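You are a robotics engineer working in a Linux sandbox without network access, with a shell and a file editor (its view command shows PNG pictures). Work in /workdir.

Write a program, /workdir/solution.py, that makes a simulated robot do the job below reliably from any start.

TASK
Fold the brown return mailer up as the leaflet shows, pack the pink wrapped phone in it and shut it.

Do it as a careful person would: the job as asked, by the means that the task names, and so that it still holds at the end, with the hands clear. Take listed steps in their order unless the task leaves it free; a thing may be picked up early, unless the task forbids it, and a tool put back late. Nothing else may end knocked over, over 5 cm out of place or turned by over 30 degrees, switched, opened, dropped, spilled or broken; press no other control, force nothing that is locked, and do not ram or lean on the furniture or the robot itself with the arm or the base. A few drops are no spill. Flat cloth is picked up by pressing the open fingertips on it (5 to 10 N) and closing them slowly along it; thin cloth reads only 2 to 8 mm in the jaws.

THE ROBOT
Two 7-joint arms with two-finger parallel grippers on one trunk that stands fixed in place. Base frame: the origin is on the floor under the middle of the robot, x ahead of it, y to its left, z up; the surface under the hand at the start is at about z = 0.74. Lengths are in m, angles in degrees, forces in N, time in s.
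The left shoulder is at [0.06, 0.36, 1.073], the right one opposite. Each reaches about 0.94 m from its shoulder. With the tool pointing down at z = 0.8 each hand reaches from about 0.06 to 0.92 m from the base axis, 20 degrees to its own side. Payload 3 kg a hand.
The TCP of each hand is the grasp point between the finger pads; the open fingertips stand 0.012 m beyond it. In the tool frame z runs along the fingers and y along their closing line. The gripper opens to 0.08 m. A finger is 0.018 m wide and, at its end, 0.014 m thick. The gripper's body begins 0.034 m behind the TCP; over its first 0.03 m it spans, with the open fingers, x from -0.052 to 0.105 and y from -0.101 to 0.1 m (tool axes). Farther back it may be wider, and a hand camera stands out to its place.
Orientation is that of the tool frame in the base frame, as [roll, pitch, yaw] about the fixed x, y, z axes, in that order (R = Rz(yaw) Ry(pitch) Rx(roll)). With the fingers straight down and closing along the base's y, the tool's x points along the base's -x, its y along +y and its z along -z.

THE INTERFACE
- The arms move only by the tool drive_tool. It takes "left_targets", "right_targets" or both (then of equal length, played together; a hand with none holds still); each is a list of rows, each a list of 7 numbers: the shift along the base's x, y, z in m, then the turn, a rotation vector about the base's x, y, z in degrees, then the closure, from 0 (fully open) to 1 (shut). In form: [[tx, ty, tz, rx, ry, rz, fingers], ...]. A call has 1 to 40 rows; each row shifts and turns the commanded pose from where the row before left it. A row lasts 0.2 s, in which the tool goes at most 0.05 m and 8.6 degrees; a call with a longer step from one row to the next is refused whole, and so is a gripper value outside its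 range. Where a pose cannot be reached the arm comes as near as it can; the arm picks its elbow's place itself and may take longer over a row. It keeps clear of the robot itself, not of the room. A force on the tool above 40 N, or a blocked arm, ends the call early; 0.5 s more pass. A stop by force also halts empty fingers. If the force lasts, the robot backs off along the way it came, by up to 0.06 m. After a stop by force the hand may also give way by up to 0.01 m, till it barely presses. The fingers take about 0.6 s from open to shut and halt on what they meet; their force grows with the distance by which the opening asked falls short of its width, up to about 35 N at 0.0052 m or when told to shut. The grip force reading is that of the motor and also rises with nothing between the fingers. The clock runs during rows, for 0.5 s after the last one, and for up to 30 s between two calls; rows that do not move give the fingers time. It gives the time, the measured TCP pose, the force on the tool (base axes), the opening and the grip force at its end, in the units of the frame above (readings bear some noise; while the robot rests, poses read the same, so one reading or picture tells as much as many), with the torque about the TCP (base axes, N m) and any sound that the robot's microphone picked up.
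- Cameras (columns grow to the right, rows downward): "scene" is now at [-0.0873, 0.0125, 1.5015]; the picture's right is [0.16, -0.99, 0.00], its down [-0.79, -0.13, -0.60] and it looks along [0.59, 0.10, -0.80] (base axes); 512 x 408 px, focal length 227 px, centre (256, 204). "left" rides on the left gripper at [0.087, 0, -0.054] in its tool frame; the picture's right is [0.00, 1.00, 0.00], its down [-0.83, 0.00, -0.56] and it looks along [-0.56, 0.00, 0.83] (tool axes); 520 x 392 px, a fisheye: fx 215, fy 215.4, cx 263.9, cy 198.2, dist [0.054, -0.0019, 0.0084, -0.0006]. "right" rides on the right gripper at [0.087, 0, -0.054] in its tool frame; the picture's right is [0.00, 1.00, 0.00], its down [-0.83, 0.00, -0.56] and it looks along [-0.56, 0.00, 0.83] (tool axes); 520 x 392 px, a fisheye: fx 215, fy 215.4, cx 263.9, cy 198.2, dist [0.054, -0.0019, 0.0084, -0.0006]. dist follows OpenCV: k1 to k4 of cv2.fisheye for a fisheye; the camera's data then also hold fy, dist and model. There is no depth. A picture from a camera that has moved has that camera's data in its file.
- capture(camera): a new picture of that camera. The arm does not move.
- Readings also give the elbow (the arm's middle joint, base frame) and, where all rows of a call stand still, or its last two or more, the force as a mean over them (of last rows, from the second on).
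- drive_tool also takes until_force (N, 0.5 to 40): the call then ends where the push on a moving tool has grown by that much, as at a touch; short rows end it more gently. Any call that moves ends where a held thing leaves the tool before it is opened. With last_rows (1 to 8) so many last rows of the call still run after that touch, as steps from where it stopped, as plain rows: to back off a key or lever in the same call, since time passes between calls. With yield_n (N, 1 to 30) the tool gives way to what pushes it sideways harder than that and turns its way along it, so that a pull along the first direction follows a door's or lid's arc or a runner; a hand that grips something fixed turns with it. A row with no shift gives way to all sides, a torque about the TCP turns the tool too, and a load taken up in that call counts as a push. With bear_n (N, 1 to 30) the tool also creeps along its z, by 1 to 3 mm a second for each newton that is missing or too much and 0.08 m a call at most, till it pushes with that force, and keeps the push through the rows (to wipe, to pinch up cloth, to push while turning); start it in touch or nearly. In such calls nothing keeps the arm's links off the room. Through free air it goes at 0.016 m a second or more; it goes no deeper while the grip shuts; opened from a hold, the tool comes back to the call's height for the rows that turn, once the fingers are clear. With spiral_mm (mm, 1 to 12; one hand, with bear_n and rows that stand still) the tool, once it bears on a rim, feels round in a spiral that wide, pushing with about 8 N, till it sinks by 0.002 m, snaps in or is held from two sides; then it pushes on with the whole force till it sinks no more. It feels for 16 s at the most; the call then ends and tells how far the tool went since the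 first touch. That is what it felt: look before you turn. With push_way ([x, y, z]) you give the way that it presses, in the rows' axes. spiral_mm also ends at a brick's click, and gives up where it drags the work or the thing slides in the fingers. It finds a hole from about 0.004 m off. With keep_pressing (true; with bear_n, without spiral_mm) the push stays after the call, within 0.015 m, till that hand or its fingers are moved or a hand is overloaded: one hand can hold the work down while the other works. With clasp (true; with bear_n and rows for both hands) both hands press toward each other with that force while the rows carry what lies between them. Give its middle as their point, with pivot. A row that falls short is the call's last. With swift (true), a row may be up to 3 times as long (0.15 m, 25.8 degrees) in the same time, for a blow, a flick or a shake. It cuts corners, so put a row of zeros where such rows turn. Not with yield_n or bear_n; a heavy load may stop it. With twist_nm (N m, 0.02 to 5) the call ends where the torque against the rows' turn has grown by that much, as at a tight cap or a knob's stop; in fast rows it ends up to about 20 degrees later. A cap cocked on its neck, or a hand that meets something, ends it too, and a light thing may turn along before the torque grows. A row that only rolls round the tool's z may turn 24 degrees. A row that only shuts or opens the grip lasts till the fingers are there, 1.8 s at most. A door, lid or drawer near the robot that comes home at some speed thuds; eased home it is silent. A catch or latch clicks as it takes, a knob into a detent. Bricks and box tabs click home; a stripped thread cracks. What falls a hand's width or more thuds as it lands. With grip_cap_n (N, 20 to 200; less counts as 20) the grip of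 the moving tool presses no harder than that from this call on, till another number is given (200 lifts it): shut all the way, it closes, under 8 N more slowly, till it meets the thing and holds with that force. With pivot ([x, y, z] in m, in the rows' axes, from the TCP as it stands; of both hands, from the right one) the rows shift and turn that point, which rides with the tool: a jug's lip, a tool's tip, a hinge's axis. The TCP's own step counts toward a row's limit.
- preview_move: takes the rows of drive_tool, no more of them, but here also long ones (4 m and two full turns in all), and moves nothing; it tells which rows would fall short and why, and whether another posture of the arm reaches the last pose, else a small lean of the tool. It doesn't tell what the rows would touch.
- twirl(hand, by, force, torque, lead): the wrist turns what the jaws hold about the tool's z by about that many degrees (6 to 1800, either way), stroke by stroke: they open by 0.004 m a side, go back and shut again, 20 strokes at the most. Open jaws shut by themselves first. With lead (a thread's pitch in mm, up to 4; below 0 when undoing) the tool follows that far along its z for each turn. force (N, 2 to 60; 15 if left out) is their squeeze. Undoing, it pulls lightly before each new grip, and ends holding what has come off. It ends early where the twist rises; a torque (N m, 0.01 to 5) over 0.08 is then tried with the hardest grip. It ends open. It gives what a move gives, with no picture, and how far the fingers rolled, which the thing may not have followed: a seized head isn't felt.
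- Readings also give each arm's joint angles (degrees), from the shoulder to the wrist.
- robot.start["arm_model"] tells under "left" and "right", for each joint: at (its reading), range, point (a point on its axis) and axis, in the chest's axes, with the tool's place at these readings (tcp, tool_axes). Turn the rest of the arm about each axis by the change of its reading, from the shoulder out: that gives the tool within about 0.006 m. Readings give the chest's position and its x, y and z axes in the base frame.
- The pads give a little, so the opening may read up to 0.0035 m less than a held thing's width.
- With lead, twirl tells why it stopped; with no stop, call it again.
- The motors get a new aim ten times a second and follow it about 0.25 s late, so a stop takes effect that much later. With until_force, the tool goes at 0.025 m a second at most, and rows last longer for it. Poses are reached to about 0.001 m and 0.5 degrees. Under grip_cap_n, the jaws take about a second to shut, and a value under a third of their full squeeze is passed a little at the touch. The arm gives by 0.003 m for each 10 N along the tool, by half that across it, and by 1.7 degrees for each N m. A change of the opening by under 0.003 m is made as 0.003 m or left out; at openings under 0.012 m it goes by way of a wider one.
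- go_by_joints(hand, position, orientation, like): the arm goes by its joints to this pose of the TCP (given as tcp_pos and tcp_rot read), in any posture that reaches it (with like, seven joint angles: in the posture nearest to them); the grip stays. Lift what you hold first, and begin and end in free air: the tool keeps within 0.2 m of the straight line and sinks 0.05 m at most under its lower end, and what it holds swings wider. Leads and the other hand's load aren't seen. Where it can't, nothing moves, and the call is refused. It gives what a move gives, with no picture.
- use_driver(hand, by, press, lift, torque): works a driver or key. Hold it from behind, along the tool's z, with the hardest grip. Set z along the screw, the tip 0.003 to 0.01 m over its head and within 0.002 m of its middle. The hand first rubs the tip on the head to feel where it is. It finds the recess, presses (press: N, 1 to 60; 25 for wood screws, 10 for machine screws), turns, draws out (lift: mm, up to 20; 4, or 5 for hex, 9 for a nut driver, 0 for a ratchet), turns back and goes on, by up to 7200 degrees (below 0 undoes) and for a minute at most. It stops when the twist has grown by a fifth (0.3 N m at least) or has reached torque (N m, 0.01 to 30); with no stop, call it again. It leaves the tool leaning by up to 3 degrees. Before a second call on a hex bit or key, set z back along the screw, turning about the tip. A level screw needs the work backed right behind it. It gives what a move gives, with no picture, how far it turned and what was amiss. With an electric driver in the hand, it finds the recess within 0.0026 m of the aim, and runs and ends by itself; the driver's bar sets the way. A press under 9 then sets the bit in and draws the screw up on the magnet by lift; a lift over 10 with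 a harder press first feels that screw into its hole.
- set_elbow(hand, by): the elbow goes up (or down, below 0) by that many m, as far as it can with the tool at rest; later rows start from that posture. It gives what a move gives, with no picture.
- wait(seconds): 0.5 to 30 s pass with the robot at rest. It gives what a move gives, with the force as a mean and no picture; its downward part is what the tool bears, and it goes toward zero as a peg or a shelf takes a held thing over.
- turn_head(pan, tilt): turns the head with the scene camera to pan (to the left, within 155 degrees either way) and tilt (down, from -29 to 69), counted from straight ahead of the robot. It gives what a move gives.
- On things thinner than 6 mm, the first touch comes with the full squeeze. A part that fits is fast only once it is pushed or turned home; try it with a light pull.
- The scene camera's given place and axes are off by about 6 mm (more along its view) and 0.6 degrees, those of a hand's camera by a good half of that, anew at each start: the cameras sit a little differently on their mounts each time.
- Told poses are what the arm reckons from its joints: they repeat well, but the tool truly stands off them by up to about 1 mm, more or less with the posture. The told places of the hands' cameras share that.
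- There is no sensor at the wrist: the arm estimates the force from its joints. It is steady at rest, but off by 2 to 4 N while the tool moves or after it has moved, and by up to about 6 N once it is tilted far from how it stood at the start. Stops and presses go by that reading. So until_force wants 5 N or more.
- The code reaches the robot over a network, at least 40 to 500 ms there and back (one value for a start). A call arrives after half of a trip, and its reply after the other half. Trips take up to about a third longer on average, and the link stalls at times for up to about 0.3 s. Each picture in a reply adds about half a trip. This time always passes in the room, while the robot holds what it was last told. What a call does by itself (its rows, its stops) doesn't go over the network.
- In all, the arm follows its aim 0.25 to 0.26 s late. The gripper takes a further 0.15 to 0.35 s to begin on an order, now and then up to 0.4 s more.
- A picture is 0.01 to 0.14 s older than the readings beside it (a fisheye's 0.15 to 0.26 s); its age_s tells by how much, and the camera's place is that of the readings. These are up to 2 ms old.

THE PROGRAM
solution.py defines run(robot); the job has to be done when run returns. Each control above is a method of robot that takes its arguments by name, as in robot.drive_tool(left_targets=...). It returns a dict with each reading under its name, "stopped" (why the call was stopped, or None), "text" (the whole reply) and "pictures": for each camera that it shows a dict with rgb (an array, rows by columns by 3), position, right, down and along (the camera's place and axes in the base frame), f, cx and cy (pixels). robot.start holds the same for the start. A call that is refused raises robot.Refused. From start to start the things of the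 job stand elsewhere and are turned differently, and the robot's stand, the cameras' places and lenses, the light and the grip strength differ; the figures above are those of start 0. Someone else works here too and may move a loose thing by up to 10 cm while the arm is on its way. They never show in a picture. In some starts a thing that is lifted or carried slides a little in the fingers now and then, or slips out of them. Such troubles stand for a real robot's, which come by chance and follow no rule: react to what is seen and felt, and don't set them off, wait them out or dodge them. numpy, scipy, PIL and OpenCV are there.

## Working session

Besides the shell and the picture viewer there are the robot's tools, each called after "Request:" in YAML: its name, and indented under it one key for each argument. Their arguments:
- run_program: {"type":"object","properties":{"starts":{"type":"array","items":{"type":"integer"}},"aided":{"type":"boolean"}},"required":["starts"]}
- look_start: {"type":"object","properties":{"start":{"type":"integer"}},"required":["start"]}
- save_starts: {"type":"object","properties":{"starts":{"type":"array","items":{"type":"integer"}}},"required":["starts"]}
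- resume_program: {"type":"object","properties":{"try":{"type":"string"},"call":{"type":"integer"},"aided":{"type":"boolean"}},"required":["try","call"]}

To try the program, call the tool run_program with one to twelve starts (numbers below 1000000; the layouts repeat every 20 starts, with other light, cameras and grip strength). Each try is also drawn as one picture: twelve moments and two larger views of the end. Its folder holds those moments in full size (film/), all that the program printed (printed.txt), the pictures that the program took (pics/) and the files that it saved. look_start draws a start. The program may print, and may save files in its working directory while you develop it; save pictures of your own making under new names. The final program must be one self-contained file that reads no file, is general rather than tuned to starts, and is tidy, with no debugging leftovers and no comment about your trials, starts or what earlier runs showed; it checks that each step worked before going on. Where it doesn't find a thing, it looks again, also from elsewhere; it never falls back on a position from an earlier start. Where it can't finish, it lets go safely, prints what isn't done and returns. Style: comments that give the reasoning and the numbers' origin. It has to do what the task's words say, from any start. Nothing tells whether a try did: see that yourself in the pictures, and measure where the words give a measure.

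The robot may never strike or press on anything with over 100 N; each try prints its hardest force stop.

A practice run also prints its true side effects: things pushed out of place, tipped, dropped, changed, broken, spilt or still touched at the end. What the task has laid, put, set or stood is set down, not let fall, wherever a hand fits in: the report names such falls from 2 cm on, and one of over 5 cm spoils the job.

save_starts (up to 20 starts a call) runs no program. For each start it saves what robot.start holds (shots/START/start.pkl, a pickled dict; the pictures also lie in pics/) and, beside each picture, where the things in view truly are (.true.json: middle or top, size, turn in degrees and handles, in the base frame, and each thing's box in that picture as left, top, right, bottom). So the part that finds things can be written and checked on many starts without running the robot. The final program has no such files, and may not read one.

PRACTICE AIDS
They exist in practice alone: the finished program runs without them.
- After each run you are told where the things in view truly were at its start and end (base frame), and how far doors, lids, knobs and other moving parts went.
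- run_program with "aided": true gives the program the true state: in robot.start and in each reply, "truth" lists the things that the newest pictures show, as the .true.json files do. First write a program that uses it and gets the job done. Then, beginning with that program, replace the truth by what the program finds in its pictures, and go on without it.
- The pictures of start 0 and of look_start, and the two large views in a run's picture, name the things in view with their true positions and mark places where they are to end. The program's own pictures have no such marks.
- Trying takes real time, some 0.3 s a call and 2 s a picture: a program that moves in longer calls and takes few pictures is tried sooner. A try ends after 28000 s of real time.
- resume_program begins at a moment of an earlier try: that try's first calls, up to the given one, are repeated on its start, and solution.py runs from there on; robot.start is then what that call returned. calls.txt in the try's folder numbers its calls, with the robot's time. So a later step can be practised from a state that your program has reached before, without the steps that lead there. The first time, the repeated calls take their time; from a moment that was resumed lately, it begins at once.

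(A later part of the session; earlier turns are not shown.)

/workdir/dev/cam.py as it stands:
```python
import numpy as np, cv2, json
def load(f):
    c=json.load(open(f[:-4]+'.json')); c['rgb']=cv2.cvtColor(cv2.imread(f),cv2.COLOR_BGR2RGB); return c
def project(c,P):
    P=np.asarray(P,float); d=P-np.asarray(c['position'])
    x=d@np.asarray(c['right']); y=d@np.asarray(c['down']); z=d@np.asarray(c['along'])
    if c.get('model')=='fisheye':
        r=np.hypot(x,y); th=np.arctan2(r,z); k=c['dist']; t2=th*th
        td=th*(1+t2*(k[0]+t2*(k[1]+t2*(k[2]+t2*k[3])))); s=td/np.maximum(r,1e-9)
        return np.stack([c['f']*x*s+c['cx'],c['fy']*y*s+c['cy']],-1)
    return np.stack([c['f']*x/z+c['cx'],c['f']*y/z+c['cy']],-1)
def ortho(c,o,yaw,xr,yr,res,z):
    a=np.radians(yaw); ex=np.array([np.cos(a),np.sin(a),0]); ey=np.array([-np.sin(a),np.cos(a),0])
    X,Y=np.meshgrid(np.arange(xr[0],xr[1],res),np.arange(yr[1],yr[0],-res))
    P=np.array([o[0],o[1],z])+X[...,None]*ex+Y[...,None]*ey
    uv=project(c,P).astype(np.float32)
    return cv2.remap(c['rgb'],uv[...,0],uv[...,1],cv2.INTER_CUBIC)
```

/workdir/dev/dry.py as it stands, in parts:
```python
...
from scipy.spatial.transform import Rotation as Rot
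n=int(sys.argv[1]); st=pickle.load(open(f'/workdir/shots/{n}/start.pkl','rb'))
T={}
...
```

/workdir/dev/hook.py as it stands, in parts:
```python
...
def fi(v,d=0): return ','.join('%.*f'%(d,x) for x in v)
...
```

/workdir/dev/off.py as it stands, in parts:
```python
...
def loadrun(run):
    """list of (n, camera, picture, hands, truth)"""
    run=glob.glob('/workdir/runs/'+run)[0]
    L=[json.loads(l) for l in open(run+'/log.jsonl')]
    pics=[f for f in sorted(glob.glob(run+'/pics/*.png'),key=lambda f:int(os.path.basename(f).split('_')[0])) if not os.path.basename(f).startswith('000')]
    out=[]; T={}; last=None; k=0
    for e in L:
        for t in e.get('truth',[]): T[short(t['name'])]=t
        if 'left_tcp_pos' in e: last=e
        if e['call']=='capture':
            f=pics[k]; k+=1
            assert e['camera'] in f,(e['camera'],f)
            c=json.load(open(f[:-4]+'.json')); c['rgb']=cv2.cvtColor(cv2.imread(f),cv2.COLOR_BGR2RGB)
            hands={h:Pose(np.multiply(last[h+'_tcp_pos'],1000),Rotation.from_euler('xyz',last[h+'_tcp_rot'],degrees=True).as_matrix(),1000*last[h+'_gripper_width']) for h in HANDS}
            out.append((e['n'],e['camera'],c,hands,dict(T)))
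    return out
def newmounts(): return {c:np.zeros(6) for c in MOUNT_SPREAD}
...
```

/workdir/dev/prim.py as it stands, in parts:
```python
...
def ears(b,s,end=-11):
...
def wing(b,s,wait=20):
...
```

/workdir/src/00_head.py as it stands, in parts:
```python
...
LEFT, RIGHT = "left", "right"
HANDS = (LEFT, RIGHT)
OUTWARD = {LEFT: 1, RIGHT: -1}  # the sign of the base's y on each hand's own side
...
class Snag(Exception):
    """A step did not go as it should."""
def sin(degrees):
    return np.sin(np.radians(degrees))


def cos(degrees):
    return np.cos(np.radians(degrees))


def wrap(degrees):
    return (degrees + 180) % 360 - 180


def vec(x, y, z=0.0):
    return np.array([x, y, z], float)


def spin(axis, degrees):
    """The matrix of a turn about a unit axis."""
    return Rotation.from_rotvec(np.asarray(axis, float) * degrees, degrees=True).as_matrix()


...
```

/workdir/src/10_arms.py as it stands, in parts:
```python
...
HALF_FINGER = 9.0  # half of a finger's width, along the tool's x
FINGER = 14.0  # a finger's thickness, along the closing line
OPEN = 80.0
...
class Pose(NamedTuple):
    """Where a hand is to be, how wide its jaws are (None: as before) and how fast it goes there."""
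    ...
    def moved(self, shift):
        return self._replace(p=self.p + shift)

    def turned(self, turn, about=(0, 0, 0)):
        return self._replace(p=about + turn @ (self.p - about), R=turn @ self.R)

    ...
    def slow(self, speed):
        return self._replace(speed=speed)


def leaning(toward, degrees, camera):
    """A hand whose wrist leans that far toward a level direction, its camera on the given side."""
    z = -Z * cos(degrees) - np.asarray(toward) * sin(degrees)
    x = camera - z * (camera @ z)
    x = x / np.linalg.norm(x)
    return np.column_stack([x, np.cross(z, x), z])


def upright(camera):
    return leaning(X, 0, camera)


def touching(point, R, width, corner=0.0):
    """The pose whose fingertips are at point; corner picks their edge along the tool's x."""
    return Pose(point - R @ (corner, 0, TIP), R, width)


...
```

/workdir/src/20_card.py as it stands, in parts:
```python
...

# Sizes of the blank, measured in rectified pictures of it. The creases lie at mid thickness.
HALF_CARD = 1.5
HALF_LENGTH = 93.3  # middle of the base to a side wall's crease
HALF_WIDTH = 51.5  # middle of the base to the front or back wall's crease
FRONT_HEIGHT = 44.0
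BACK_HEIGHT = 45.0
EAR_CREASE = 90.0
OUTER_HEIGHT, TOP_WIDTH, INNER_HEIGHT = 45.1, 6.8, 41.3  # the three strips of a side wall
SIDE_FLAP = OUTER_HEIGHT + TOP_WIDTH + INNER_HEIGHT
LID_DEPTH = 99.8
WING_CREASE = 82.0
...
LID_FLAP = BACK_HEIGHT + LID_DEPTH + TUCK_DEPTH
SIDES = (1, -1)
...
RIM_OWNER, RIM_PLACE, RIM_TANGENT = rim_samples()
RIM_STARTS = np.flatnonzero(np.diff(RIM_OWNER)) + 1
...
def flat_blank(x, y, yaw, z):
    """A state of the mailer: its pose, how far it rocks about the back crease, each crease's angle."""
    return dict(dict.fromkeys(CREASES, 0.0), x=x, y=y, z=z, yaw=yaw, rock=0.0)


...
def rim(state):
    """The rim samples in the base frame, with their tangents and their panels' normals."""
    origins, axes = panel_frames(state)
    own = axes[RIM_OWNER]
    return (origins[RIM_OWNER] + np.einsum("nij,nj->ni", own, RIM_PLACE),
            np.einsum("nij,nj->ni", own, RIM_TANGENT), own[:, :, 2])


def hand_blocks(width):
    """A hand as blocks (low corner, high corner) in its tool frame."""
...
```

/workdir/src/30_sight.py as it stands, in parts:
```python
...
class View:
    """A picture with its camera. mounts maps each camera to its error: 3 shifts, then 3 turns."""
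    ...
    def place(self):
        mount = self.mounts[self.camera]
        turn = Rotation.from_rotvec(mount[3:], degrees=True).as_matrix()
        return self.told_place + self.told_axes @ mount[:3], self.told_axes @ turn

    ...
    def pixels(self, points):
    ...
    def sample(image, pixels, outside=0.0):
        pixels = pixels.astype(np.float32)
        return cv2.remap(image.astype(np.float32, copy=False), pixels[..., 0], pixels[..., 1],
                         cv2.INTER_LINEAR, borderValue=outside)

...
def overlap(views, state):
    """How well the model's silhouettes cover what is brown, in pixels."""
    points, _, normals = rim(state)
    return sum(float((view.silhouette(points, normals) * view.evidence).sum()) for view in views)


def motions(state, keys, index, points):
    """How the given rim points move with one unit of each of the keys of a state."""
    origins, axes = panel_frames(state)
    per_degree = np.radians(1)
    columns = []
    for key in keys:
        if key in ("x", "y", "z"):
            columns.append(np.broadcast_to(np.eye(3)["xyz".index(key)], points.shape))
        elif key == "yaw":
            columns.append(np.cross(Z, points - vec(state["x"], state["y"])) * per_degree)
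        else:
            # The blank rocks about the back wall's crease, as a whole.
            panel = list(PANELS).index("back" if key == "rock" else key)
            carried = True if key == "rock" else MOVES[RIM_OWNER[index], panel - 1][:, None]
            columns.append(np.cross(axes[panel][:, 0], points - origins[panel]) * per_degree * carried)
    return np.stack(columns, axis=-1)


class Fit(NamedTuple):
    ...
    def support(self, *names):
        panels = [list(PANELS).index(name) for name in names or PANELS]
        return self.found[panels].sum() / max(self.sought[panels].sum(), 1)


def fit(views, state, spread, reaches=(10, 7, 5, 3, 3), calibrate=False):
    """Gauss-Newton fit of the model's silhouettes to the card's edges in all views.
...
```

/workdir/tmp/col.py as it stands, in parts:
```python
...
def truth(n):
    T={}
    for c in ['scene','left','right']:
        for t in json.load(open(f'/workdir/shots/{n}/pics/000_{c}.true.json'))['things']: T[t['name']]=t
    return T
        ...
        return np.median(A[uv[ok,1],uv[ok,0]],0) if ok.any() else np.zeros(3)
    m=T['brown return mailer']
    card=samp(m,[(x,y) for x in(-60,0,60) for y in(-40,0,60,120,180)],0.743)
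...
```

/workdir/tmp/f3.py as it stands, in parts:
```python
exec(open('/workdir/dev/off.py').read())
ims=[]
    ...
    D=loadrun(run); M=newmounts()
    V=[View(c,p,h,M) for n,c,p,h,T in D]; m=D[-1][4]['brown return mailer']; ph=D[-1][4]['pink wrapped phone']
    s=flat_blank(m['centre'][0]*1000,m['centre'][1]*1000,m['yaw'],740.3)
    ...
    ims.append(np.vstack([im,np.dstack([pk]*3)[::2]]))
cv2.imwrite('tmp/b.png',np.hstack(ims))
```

```bash
cd /workdir; python3 - <<'E'
import re
p='src/30_sight.py'; s=open(p).read()
s=s.replace('''def motions(state, keys, index, points):''','''def square(half, spacing):
    """Level shifts on a square grid about zero."""
    line = np.arange(-half, half + 1e-6, spacing)
    return np.array([vec(x, y) for x in line for y in line])


def search(views, state, shifts, turns):
    """The state, shifted and turned so that most of its surface falls on brown."""
    points = rim(state)[0]
    middles = np.array([part.mean(0) for part in np.split(points, RIM_STARTS)])[RIM_OWNER]
    origin = vec(state["x"], state["y"])
    surface = (0.85 * points + 0.15 * middles)[::8] - origin
    scores = np.zeros((len(turns), len(shifts)))
    for row, turn in zip(scores, turns):
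        places = surface @ spin(Z, turn).T + origin + shifts[:, None]
        for view in views:
            row += view.sample(view.evidence, view.pixels(places)).mean(1)
    # Among equals, the smallest change.
    scores -= 1e-5 * (np.abs(turns)[:, None] + np.linalg.norm(shifts, axis=1))
    turn, shift = np.unravel_index(scores.argmax(), scores.shape)
    return dict(state, x=state["x"] + shifts[shift, 0], y=state["y"] + shifts[shift, 1],
                yaw=wrap(state["yaw"] + turns[turn]))


def scan(views, state, creases):
    """Try each crease at all its angles. One that the silhouettes can't tell stays as expected."""
    expected, state = state, dict(state)
    for crease in list(creases) * 2:
        angles = np.r_[state[crease], np.arange(-72 if crease == "lid" else -24, 115, 6.0)]
        scores = [overlap(views, dict(state, **{crease: angle})) for angle in angles]
        state[crease] = angles[np.argmax(scores - 1.5 * np.abs(angles - expected[crease]))]
    return state


def motions(state, keys, index, points):''')
s+='''PHONE_LENGTH, PHONE_WIDTH, PHONE_HEIGHT = 126.0, 56.0, 22.0
SLEEVE_LENGTH = 110.0  # the pink part; the phone's black end stands out of it


class Phone(NamedTuple):
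    middle: np.ndarray  # in the base frame, with z = 0
    yaw: float

    def outline(self):
        return block_points(-vec(PHONE_LENGTH, PHONE_WIDTH) / 2, vec(PHONE_LENGTH, PHONE_WIDTH) / 2, 14) \\
            @ spin(Z, self.yaw).T + self.middle


def find_phone(views, floor):
    """The phone, if it lies level at that height, from the nearest view that shows all of it."""
    found = []
    for view in views:
        pink = view.pink & ~view.hidden
        count, labels = cv2.connectedComponents(cv2.dilate(pink.astype(np.uint8), np.ones((3, 3), np.uint8)))
        sizes = np.bincount(labels[pink], minlength=count)
        for label in np.flatnonzero(sizes > 60):
            hull = cv2.convexHull(np.argwhere(pink & (labels == label))[:, ::-1].astype(np.int32))
            inside = cv2.fillConvexPoly(np.zeros(view.shape, np.uint8), hull, 1) > 0
            # Red parts have a pink fringe, but are red within.
            if sizes[label] < 0.25 * inside.sum() or (view.brown[inside] > 1.3).mean() > 0.1:
                continue
            origin, rays = view.place()[0], view.rays(hull[:, 0].astype(float))
            if rays[:, 2].max() > -0.2:
                continue
            # A block's plan is where its silhouette, cast on its top and on its bottom, overlaps.
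            top, bottom = ((origin + rays * (floor + z - origin[2]) / rays[:, 2:])[:, :2].astype(np.float32)
                           for z in (PHONE_HEIGHT - 3, 5))
            area, plan = cv2.intersectConvexConvex(top, bottom)
            if area < 100:
                continue
            middle, size, yaw = cv2.minAreaRect(plan)
            if abs(max(size) - SLEEVE_LENGTH) > 12 or abs(min(size) - PHONE_WIDTH) > 12:
                continue
            yaw += 90 * (size[0] < size[1])
            along = spin(Z, yaw) @ X
            ends = vec(*middle, floor + 17) + np.outer((1, -1), along) * (SLEEVE_LENGTH / 2 + 9)
            light = view.sample(view.picture["rgb"].max(axis=2), view.pixels(ends)[None], 255)[0]
            middle = vec(*middle) + along * np.sign(light[1] - light[0]) * (PHONE_LENGTH - SLEEVE_LENGTH) / 2
            found.append((np.linalg.norm(middle + Z * floor - origin), Phone(middle, yaw)))
    return min(found, key=lambda entry: entry[0])[1] if found else None


'''
open(p,'w').write(s)
p='src/20_card.py'; s=open(p).read()
s+='''def block_points(low, high, spacing):
    lines = [np.linspace(a, b, int(np.ceil((b - a) / spacing)) + 1) for a, b in zip(low, high)]
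    return np.stack(np.meshgrid(*lines), axis=-1).reshape(-1, 3)


def hand_points(pose):
    return np.vstack([block_points(*block, 35) for block in hand_blocks(pose.w)]) @ pose.R.T + pose.p


def lowest(points, cell=15):
    """Of the points over each cell of the table, the lowest."""
    points = points[np.argsort(points[:, 2])]
    return points[np.unique(np.floor(points[:, :2] / cell), axis=0, return_index=True)[1]]


'''
open(p,'w').write(s)
E
cat > src/40_poses.py <<'E'
# ---------------------------------------------------------------------------------------------
# Hand poses for the folds, in the box frame
# ---------------------------------------------------------------------------------------------

LID_CREASE = vec(0, HALF_WIDTH + 0.8, HALF_CARD + BACK_HEIGHT)  # with the back wall at 89 degrees
RIDGE = HALF_CARD + OUTER_HEIGHT  # height of a side wall's upper creases
TRAVEL = 220.0  # at this height the fingertips pass 20 mm over the upright lid and its tuck flap


def outer_face(crease, flat, fold, angle, radius):
    """A point on the outer face of a flap that has turned by angle from flat toward fold."""
    return (crease + radius * (flat * cos(angle) + fold * sin(angle))
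            + HALF_CARD * (flat * sin(angle) - fold * cos(angle)))


def beside(point, outward, lean, width):
    """Both fingers side by side along a crease, their inner lower edge at point."""
    return touching(point, leaning(outward, lean, outward), width, -HALF_FINGER)


def one_finger(point, R, width, which, back=False, corner=0.0):
    """The finger that lies toward which has the end of its pad, or of its back, at point."""
    line = R[:, 1] * np.sign(R[:, 1] @ which)
    return touching(point - line * (width / 2 + FINGER * back), R, width, corner)


def holding(x, y, toward, lean, width):
    """Open fingertips that pin the flat card. 8 mm of overtravel make about 20 N."""
    return touching(vec(x, y, 2 * HALF_CARD - 8.5), leaning(toward, lean, toward), width, HALF_FINGER)


def pinning(pose, height=22):
    return [pose.moved(Z * (height + 9)), pose.moved(Z * 13).slow(8), pose.slow(2.5)]


def sweeping(crease, outward, length, angle, lean, inset, width):
    """Fingers that fold a flap: first its edge rides up their face, then they ride on the flap."""
    if angle + lean < 90:
        point = outer_face(crease, outward, Z, angle, length) - inset * (outward * sin(lean) + Z * cos(lean))
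    else:
        point = outer_face(crease, outward, Z, angle, length - inset)
    return beside(point, outward, lean, width)


# The blank can be caged by its tuck and front edges, or by the ends of its side flaps.
CAGES = (((vec(0, HALF_WIDTH + LID_FLAP), Y), (vec(0, -HALF_WIDTH - FRONT_HEIGHT), -Y)),
         ((vec(HALF_LENGTH + SIDE_FLAP, 0), X), (vec(-HALF_LENGTH - SIDE_FLAP, 0), -X)))


def caging(cage, yaw, gap, height):
    """Both hands at opposite edges of the flat blank. 58 mm straddle the notch and the tabs."""
    edges = sorted(CAGES[cage], key=lambda edge: -(spin(Z, yaw) @ edge[1])[1])
    return {hand: beside(edge + outward * gap + Z * height, outward, 0, 58)
            for hand, (edge, outward) in zip(HANDS, edges)}


def prising(angle, push):
    """A pad pushed against the front edge, lifting base and front wall about the back crease."""
    radius = 2 * HALF_WIDTH + FRONT_HEIGHT - push
    point = vec(25, HALF_WIDTH - radius * cos(angle), 0.8 + radius * sin(angle))
    return one_finger(point, leaning(-Y, 4, -X), 46, -Y)


# The two hands work 22 to 30 mm off the middle on opposite sides, so that their bodies pass.
FRONT_CREASE = vec(-22, 1 - HALF_WIDTH, HALF_CARD)
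BACK_CREASE = vec(-30, HALF_WIDTH, HALF_CARD)


def on_front(angle):
    # Over 26 degrees of lean the camera would meet the table, until the wall has risen.
    return sweeping(FRONT_CREASE, -Y, FRONT_HEIGHT, angle, np.interp(angle, (22, 60, 100, 140, 172), (26, 35, 35, 26, 6)),
                    np.interp(angle, (22, 45, 130), (7, 6, 11)), 70)


def on_back(angle, radius=None):
    """The back wall is raised by way of the lid, which stays in line with it."""
    inset = np.interp(angle, (45, 85, 135), (9, 14, 90)) if radius is None else LID_FLAP - radius
    return sweeping(BACK_CREASE, Y, LID_FLAP, angle, np.interp(angle, (10, 30, 90, 135, 160), (26, 45, 48, 25, 15)),
                    inset, 70)


BACK_HOLD = holding(-160, 0, -X, 22, 72)  # on the near side flap, out of the way of the falling lid


def at_ear(side, wall, out, inward, wall_angle):
    """Shut fingers, laid nearly level to pass under the lid's wing. wall is -1 for the front.

    Their pushing edge is out from the ear's crease along x and inward from it along y.
    """
    height = 23 + HALF_FINGER * sin(58)
    crease = HALF_WIDTH + height / np.tan(np.radians(wall_angle))
    point = vec(side * (EAR_CREASE + out), wall * (crease - inward + FINGER), height)
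    return touching(point, leaning(side * X, 58, Z), 0, HALF_FINGER)


def past_ear(side, wall, out, inward):
    """One finger of the open hand, thin enough to press an ear almost flat on its wall."""
    lean, height = (28, 27) if wall > 0 else (3, 12)  # at the back the hand leans away from the lid
    crease = HALF_WIDTH + 0.15 * height  # the walls stand at about 81 degrees by then
    point = vec(side * (EAR_CREASE + out), wall * (crease - inward), height)
    return one_finger(point, leaning(-Y, lean, -Y), OPEN, -side * X, back=True, corner=-HALF_FINGER * wall)


def ear_hold(side):
    return holding(-100 * side, 0, -Y, 8, 76)


def on_front_wall(x, lean, height, width):
    """Jaws astride the standing front wall, which they will hold at 88 degrees."""
    outward = np.sign(x) * X
    return touching(vec(x, -HALF_WIDTH - 0.7, height), spin(X, 2) @ leaning(outward, lean, outward), width)


def under_side(side, angle):
    return sweeping(vec(side * HALF_LENGTH, -22, HALF_CARD), side * X, SIDE_FLAP, angle,
                    np.interp(angle, (10, 35), (26, 35)), np.interp(angle, (10, 30), (11, 12)), 0)


def raising_side(side, angle):
    """The back of the inner finger bears 10 mm under the side flap's edge."""
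    outward, lean = side * X, np.interp(angle, (20, 50, 80), (15, 12, 0))
    edge = outer_face(vec(side * HALF_LENGTH, 0, HALF_CARD), outward, Z, angle, SIDE_FLAP)
    point = edge - 10 * (outward * sin(lean) + Z * cos(lean))
    return one_finger(point, leaning(outward, lean, -Y), 44, -outward, back=True)


def rolling_side(side, angle):
    """The same finger lays the flap's upper part over the ears."""
    radius = TOP_WIDTH + np.interp(angle, (50, 90), (32, 41))
    point = outer_face(vec(side * HALF_LENGTH, 0, RIDGE), Z, -side * X, angle, radius)
    return one_finger(point, upright(-Y), 44, -side * X, back=True)


def astride_side(side, x, height, width):
    """Jaws astride the side wall, the inner finger's pad at x."""
    return one_finger(vec(side * x, 0, height), upright(-Y), width, -side * X)


def on_lid_top(side, lid, width, above=0):
    """Jaws over the flat tuck flap, down to the lid, at the end whose wing is to be folded."""
    pose = touching(LID_CREASE + vec(55 * side, 0, LID_DEPTH - 2 + above), leaning(-side * X, 4, -side * X), width)
    return pose.turned(spin(X, lid), LID_CREASE)


def at_wing(side, point, width, back=False):
    """The hand comes in nearly level from the side, astride the upright lid's edge."""
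    return one_finger(LID_CREASE + point + Z * 70.5, leaning(side * X, 70, -Z), width, -Y, back, -HALF_FINGER)


def folding_wing(side, angle, radius, width=50):
    """The front finger pushes the wing round with its back, and past 90 degrees with its pad."""
    return at_wing(side, outer_face(side * WING_CREASE * X, side * X, -Y, angle, radius), width, angle <= 90)


def folding_tuck(side, angle, radius):
    """As for a wing, from above, by the hand that is not at that side's wing."""
    point = outer_face(LID_CREASE + vec(25 * side, 0, LID_DEPTH), Z, -Y, angle, radius)
    return one_finger(point, upright(-side * X), 50, -Y, angle <= 90)


def drawing_lid(lid, tuck, gap=-1.5):
    """Fingertips on the bent tuck flap, 8 mm past its crease, draw the lid forward and down."""
    R = leaning(-Y, np.clip(lid - 35, 0, 28), -Y)
    up, back = spin(X, lid) @ Z, spin(X, lid) @ Y
    normal = spin(X, lid + tuck) @ Y
    point = outer_face(LID_CREASE + LID_DEPTH * up, up, -back, tuck, 8)
    return touching(point + normal * (gap + HALF_FINGER * abs(R[:, 0] @ normal)), R, 60)


def before_tuck(point):
    return beside(point, -Y, 28, 60)


def on_tuck(opening, angle, radius=29):
    """The fingers on the tuck flap, bent by angle, of a lid that stands that far open."""
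    along, down = spin(X, 90 - opening) @ Z, -spin(X, 90 - opening) @ Y
    return before_tuck(outer_face(LID_CREASE + LID_DEPTH * along, along, down, angle, radius))


def hooking(hand, opening, lean=36, width=59):
    """One finger behind the back wall, the other on the lid, so that the pushes balance."""
    reach = width * cos(lean) - 1.2
    point = LID_CREASE + vec(0, -reach, reach * np.tan(np.radians(opening)) + HALF_CARD / cos(opening))
    return one_finger(point, leaning(Y, lean, -OUTWARD[hand] * X), width, -Y)


def on_phone(phone, camera, width=OPEN, height=10):
    """Jaws across the phone, in the frame in which it is given."""
    return touching(phone.middle + Z * height, upright(camera), width)


def hand_at(side):
    """With the box facing the robot, its +x end lies to the robot's right."""
    return RIGHT if side > 0 else LEFT


E
cat > src/50_table.py <<'E'
# ---------------------------------------------------------------------------------------------
# The table: where there is room, and how to get the blank there
# ---------------------------------------------------------------------------------------------

SHOULDERS = {hand: vec(60, 360 * OUTWARD[hand], 333) for hand in HANDS}  # z over the table
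BLANK_MIDDLE = vec(0, 50)  # of the smallest circle round the flat blank; its weight acts near it
BLANK = lowest(rim(flat_blank(0, 0, 0, 0))[0], 20)


class Needs(NamedTuple):
    """What a stretch of work takes, in the box frame."""

    yaw: float
    card: np.ndarray  # points that the card will occupy
    hands: list  # (hand, pose) at their farthest
    borne: list  # places that need the table under them

    def points(self):
        return lowest(np.vstack([self.card] + [hand_points(pose) for _, pose in self.hands])) @ spin(Z, self.yaw).T


def arm_margin(hand, pose, origins):
    """How far a pose, shifted by each origin, is within what the arm can do."""
    # The wrist's centre lies 207 mm behind the TCP and 88 mm off the tool's axis; it can be
    # 215 to 700 mm from the shoulder. The robot keeps its TCP over 215 mm ahead of its own axis.
    flange = origins + pose.p - 207 * pose.R[:, 2] - SHOULDERS[hand]
    axial = flange @ pose.R[:, 2]
    wrist = np.hypot(axial, np.sqrt(np.maximum((flange ** 2).sum(-1) - axial ** 2, 0)) - 88)
    return np.minimum.reduce([700 - wrist, wrist - 215, origins[:, 0] + pose.p[0] - 215])


class Table:
    """A map from above, of how far each place is from other things and from the table's edge."""

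    CELL = 5.0
    CORNER, FAR_CORNER = vec(0, -750), vec(1200, 900)

    def __init__(self, views, height):
        self.cells = block_points(self.CORNER, self.FAR_CORNER, self.CELL)
        self.shape = tuple(np.round((self.FAR_CORNER - self.CORNER) / self.CELL).astype(int)[1::-1] + 1)
        places = (self.cells + Z * height).reshape(*self.shape, 3)
        # A thing hides the table behind it from one camera, but seldom from all.
        blue = np.zeros(self.shape, bool)
        for view in views:
            blue |= view.sample(np.where(view.hidden, 1, view.brown), view.pixels(places), 1.0) < 0.25
        blue = ndimage.binary_opening(blue, np.ones((3, 3)))
        labels, count = ndimage.label(blue)
        if not count:
            raise Snag("the table is not found")
        sizes = np.bincount(labels[blue])
        top = np.argwhere(sizes[labels] * blue > 0.05 * sizes.max())[:, ::-1].astype(np.int32)
        self.top = cv2.fillConvexPoly(np.zeros(self.shape, np.uint8), cv2.convexHull(top), 1) > 0
        self.inside = self.signed_distance(self.top)
        self.things = ~blue & (self.inside > 15)  # the edge itself is ragged in the pictures
        self.room = self.signed_distance(~self.things)

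    def signed_distance(self, mask):
        return (ndimage.distance_transform_edt(mask) - ndimage.distance_transform_edt(~mask)) * self.CELL

    def index(self, points):
        cell = np.round((points[..., :2] - self.CORNER[:2]) / self.CELL).astype(int)
        return np.clip(cell[..., 1], 0, self.shape[0] - 1), np.clip(cell[..., 0], 0, self.shape[1] - 1)

    def distance_from(self, points):
        clear = np.ones(self.shape, bool)
        clear[self.index(points)] = False
        return ndimage.distance_transform_edt(clear) * self.CELL

    def disregard(self, outlines, margin):
        """Take things of the job, given by convex outlines, off the map."""
        mask = np.zeros(self.shape, np.uint8)
        for outline in outlines:
            cv2.fillConvexPoly(mask, cv2.convexHull(np.column_stack(self.index(outline)[::-1]).astype(np.int32)), 1)
        self.things &= ndimage.distance_transform_edt(mask == 0) * self.CELL > margin
        labels, _ = ndimage.label(self.things)
        self.things &= np.bincount(labels.ravel())[labels] > 12  # smaller specks are glints and fringes
        self.room = self.signed_distance(~self.things)

    def margin(self, needs, origins):
        """The least clearance, support or reach to spare, with the box frame at each origin."""
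        points, turn = needs.points(), spin(Z, needs.yaw)
        # Things are taken to taper by a fifth of their height: the leaflet's easel leans more.
        margins = [(self.room[self.index(origins[:, None] + points)] + 0.2 * points[:, 2]).min(1)]
        margins += [self.inside[self.index(origins + turn @ place)] for place in needs.borne]
        margins += [arm_margin(hand, pose.turned(turn), origins) for hand, pose in needs.hands]
        return np.min(margins, axis=0)

    def best_spot(self, needs, liked):
        origins = liked + square(200, 10)
        margin = self.margin(needs, origins)
        best = np.argmax(np.minimum(margin, 25) - 0.04 * np.linalg.norm(origins - liked, axis=1))
        if margin[best] < -5:
            raise Snag("there is no room on the table to work")
        return origins[best]


def wall_needs():
    """Raising the front and back walls, the lid pointing to the robot's left."""
    hands = [(RIGHT, on_front(20).moved(-25 * Y)), (LEFT, on_back(5).moved(25 * Y)), (RIGHT, BACK_HOLD),
             (RIGHT, prising(0, 0)), (LEFT, on_back(125))]
    # The side flaps sweep a circle when the blank is turned afterwards.
    circle = np.array([spin(Z, -angle) @ vec(x, y) for angle in range(0, 91, 6)
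                       for x in (-187, 187) for y in (-46, 46)])
    return Needs(0, np.vstack([BLANK, circle]), hands, [vec(-160, -50), vec(-160, 50), vec(0, 100), vec(60, -60)])


def side_needs():
    """Folding the ears and side walls and packing, the front wall facing the robot."""
    hands = [(RIGHT, on_phone(Phone(vec(0, 0), 0), X))]
    for side in SIDES:
        worker, holder = hand_at(side), hand_at(-side)
        hands += [(worker, under_side(side, 16).moved(side * 25 * X)), (worker, at_ear(side, 1, 58, -20, 85)),
                  (worker, past_ear(side, 1, 34, 20)), (worker, raising_side(side, 22).moved(side * 15 * X)),
                  (holder, ear_hold(side)), (holder, on_front_wall(-42 * side, 22, 25, 48))]
    card = block_points(vec(-191, -55), vec(191, 55), 20)
    turning = np.array([spin(Z, angle) @ vec(187, y) for angle in range(0, 91, 6) for y in (-46, 46)])
    return Needs(-90, np.vstack([card, turning]), hands, [vec(x, y) for x in (-160, 160) for y in (-60, 60)])


def lid_needs():
    """Creasing the wings and the tuck flap, and shutting the lid."""
    hands = [(LEFT, on_tuck(30, 45).moved(-50 * Y)), (RIGHT, hooking(RIGHT, 30).moved(30 * Y))]
    hands += [(hand_at(side), folding_wing(side, -20, 24).moved(side * 40 * X)) for side in SIDES]
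    hands += [(LEFT, on_lid_top(1, -35, 60, 50)), (RIGHT, on_lid_top(-1, -15, 60, 50))]
    card = block_points(vec(-96, -55), vec(96, 55), 20)
    return Needs(-90, card, hands, [vec(x, y) for x in (-100, 100) for y in (-80, 60)])


def plan_slide(table, state, goal):
    """The cheapest way to slide the flat blank to goal, at yaw 0, with changes of cage.

    Returns the first cage, the poses (x, y, yaw) for it, and the poses of the whole way.
    """
    spacing, half, yaws = 15.0, 16, np.arange(0, 360, 7.5)
    size = 2 * half + 1
    middles = goal + BLANK_MIDDLE + square(half * spacing, spacing)
    toll = np.full((len(CAGES), len(yaws), size, size), np.inf)
    for cage, turn in np.ndindex(toll.shape[:2]):
        axes, poses = spin(Z, yaws[turn]), caging(cage, yaws[turn], 8, 1)
        # The hands stay side by side within 55 degrees, or one arm would reach over the other.
        if abs((axes @ poses[LEFT].R[:, 0])[1]) > cos(55):
            borne = list(BLANK_MIDDLE + square(35, 70))
            margin = table.margin(Needs(yaws[turn], BLANK, list(poses.items()), borne), middles - axes @ BLANK_MIDDLE)
            toll[cage, turn] = 1 + (np.maximum(20 - margin, 0) / 5).reshape(size, size) ** 2
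    toll[..., [0, -1], :] = toll[..., [0, -1]] = np.inf
    # In mm of way: a change of cage, 7.5 degrees of turn, a cell along x or y.
    moves = [(0, 1, 300)] + [(axis, by, length) for axis, length in ((1, 20), (2, 15), (3, 15)) for by in (1, -1)]
    cost = np.full(toll.shape, np.inf)
    cost[0, 0, half, half] = 0
    while True:
        options = np.array([np.roll(cost, -by, axis) + length * toll for axis, by, length in moves])
        if not (options.min(0) < cost).any():
            break
        cost = np.minimum(cost, options.min(0))
    middle = vec(state["x"], state["y"]) + spin(Z, state["yaw"]) @ BLANK_MIDDLE
    cell = np.clip(np.round((middle - goal - BLANK_MIDDLE)[:2] / spacing).astype(int) + half, 1, size - 2)
    turn = int(round(state["yaw"] / 7.5)) % len(yaws)
    first = int(np.argmin((cost + 100 * toll)[:, turn, cell[0], cell[1]]))
    node = [first, turn, *cell]
    if toll[tuple(node)] > 37:  # 10 mm into another thing
        raise Snag("there is no room for the fingers at the blank's edges")
    way, length = [np.r_[middle[:2], state["yaw"]]], None
    while cost[tuple(node)] > 0:
        axis, by, _ = moves[np.argmin(options[(slice(None), *node)])]
        node[axis] = (node[axis] + by) % toll.shape[axis]
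        if axis == 0 and length is None:
            length = len(way)
        way.append(np.r_[middles[node[2] * size + node[3], :2], way[-1][2] + wrap(yaws[node[1]] - way[-1][2])])
    way.append(np.r_[(goal + BLANK_MIDDLE)[:2], way[-1][2] - wrap(way[-1][2])])
    way = np.array([np.r_[pose[:2] - (spin(Z, pose[2]) @ BLANK_MIDDLE)[:2], pose[2]] for pose in way])
    # Round the lattice's corners off, keeping both ends.
    stretch = ndimage.uniform_filter1d(np.pad(way[:length], ((1, 1), (0, 0)), "edge"), 3, axis=0, mode="nearest")
    return first, stretch, way


def plan_parking(table, phone, swept):
    """The nearest place for the phone off the swept ground, where the right hand can get at it."""
    away = table.distance_from(swept)
    origins = phone.middle + square(400, 10)
    best = None
    for yaw in range(150, 301, 30):  # the hand's camera toward the robot or its right
        lying = Phone(vec(0, 0), 0)
        needs = Needs(yaw, lying.outline(), [(RIGHT, on_phone(lying, X))], [vec(-70, 0), vec(70, 0)])
        gap = away[table.index(origins[:, None] + Phone(vec(0, 0), yaw).outline())].min(1)
        margin = np.minimum(table.margin(needs, origins), gap - 10)
        merit = np.minimum(margin, 20) - 0.02 * np.linalg.norm(origins - phone.middle, axis=1)
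        if best is None or merit.max() > best[0]:
            best = merit.max(), margin[merit.argmax()], Phone(origins[merit.argmax()], yaw)
    if best[1] < 0:
        raise Snag("there is no room to put the phone aside")
    return best[2]


E
cat > tmp/p1.py <<'E'
exec(open('/workdir/dev/off.py').read())
import pickle
sys.path.insert(0,'tmp'); sys.path.insert(0,'dev')
from col import truth
ims=[]
for n in map(int,sys.argv[1:]):
    S=pickle.load(open(f'shots/{n}/start.pkl','rb')); M=newmounts(); T=truth(n); t0=time.time()
    hands={h:Pose(np.multiply(S[h+'_tcp_pos'],1000),Rotation.from_euler('xyz',S[h+'_tcp_rot'],degrees=True).as_matrix(),80) for h in HANDS}
    V=[View(c,S['pictures'][c],hands,M) for c in ('scene',LEFT,RIGHT)]
    tb=Table(V,740.3)
    cells=tb.cells.reshape(*tb.shape,3)[::4,::4][tb.inside[::4,::4]>0]
    s=search(V[:1],flat_blank(0,0,0,740.3),cells,np.arange(-180,180,15)); s=search(V,s,square(25,5),np.arange(-12,13,4))
    f=fit(V,s,dict(x=20,y=20,z=.5,yaw=5),(10,7,5,3,3,3),True); s=f.state
    m=T['brown return mailer']; ph=find_phone(V,740.3); tp=T['pink wrapped phone']
    print(n,'blank',fi([s['x']-1000*m['centre'][0],s['y']-1000*m['centre'][1],wrap(s['yaw']-m['yaw'])]),'%.2f'%f.support(),'phone',ph and fi([*(ph.middle[:2]-np.multiply(tp['centre'][:2],1000)),wrap(2*(ph.yaw-tp['yaw']))/2]),end=' ')
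    if ph is None: ph=Phone(vec(*np.multiply(tp['centre'][:2],1000)),tp['yaw'])
    tb=Table(V,740.3); tb.disregard(np.split(rim(s)[0],RIM_STARTS),10); tb.disregard([ph.outline()],20)
    N=[wall_needs(),side_needs(),lid_needs()]; sp=[tb.best_spot(nd,l) for nd,l in zip(N,(vec(440,110),vec(440,110),vec(410,50)))]
    print(*['(%s %d)'%(fi(p[:2]),tb.margin(nd,p[None])[0]) for nd,p in zip(N,sp)],end=' ')
    cage,st,way=plan_slide(tb,s,sp[0])
    sw=[BLANK@spin(Z,w[2]).T+vec(*w[:2]) for w in way]+[p[p[:,2]<35]+o for p,o in((nd.points(),o) for nd,o in zip(N[:2],sp))]
    sw=np.vstack(sw); gap=tb.distance_from(sw)[tb.index(ph.outline())].min()
    pk=plan_parking(tb,ph,sw) if gap<20 else ph
    print('cage',cage,len(st),fi(st[-1]),len(way),'gap %d'%gap,'park',fi(pk.middle[:2]),int(pk.yaw),'t%.0f'%(time.time()-t0))
    im=np.full((*tb.shape,3),60,np.uint8); im[tb.top]=(160,110,60); im[tb.things]=255
    im[tb.index(sw)]=(0,160,0); im[tb.index(rim(s)[0])]=(0,220,255); im[tb.index(ph.outline())]=(255,0,255); im[tb.index(pk.outline())]=(0,0,255)
    im=np.ascontiguousarray(im.transpose(1,0,2)[::-1,::-1][45:215,20:290]); cv2.putText(im,str(n),(3,14),0,0.5,(0,255,255),1); ims.append(im)
while len(ims)%5: ims.append(ims[0]*0)
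cv2.imwrite('tmp/b.png',np.vstack([np.hstack(ims[i:i+5]) for i in range(0,len(ims),5)]))
E
python3 tmp/p1.py $(seq 0 19)
```

```text
0 blank -86,28,-126 0.22 phone 9,1,0 Traceback (most recent call last):
  File "/workdir/tmp/p1.py", line 18, in <module>
    N=[wall_needs(),side_needs(),lid_needs()]; sp=[tb.best_spot(nd,l) for nd,l in zip(N,(vec(440,110),vec(440,110),vec(410,50)))]
                                                   ~~~~~~~~~~~~^^^^^^
  File "<string>", line 963, in best_spot
Snag: there is no room on the table to work
```

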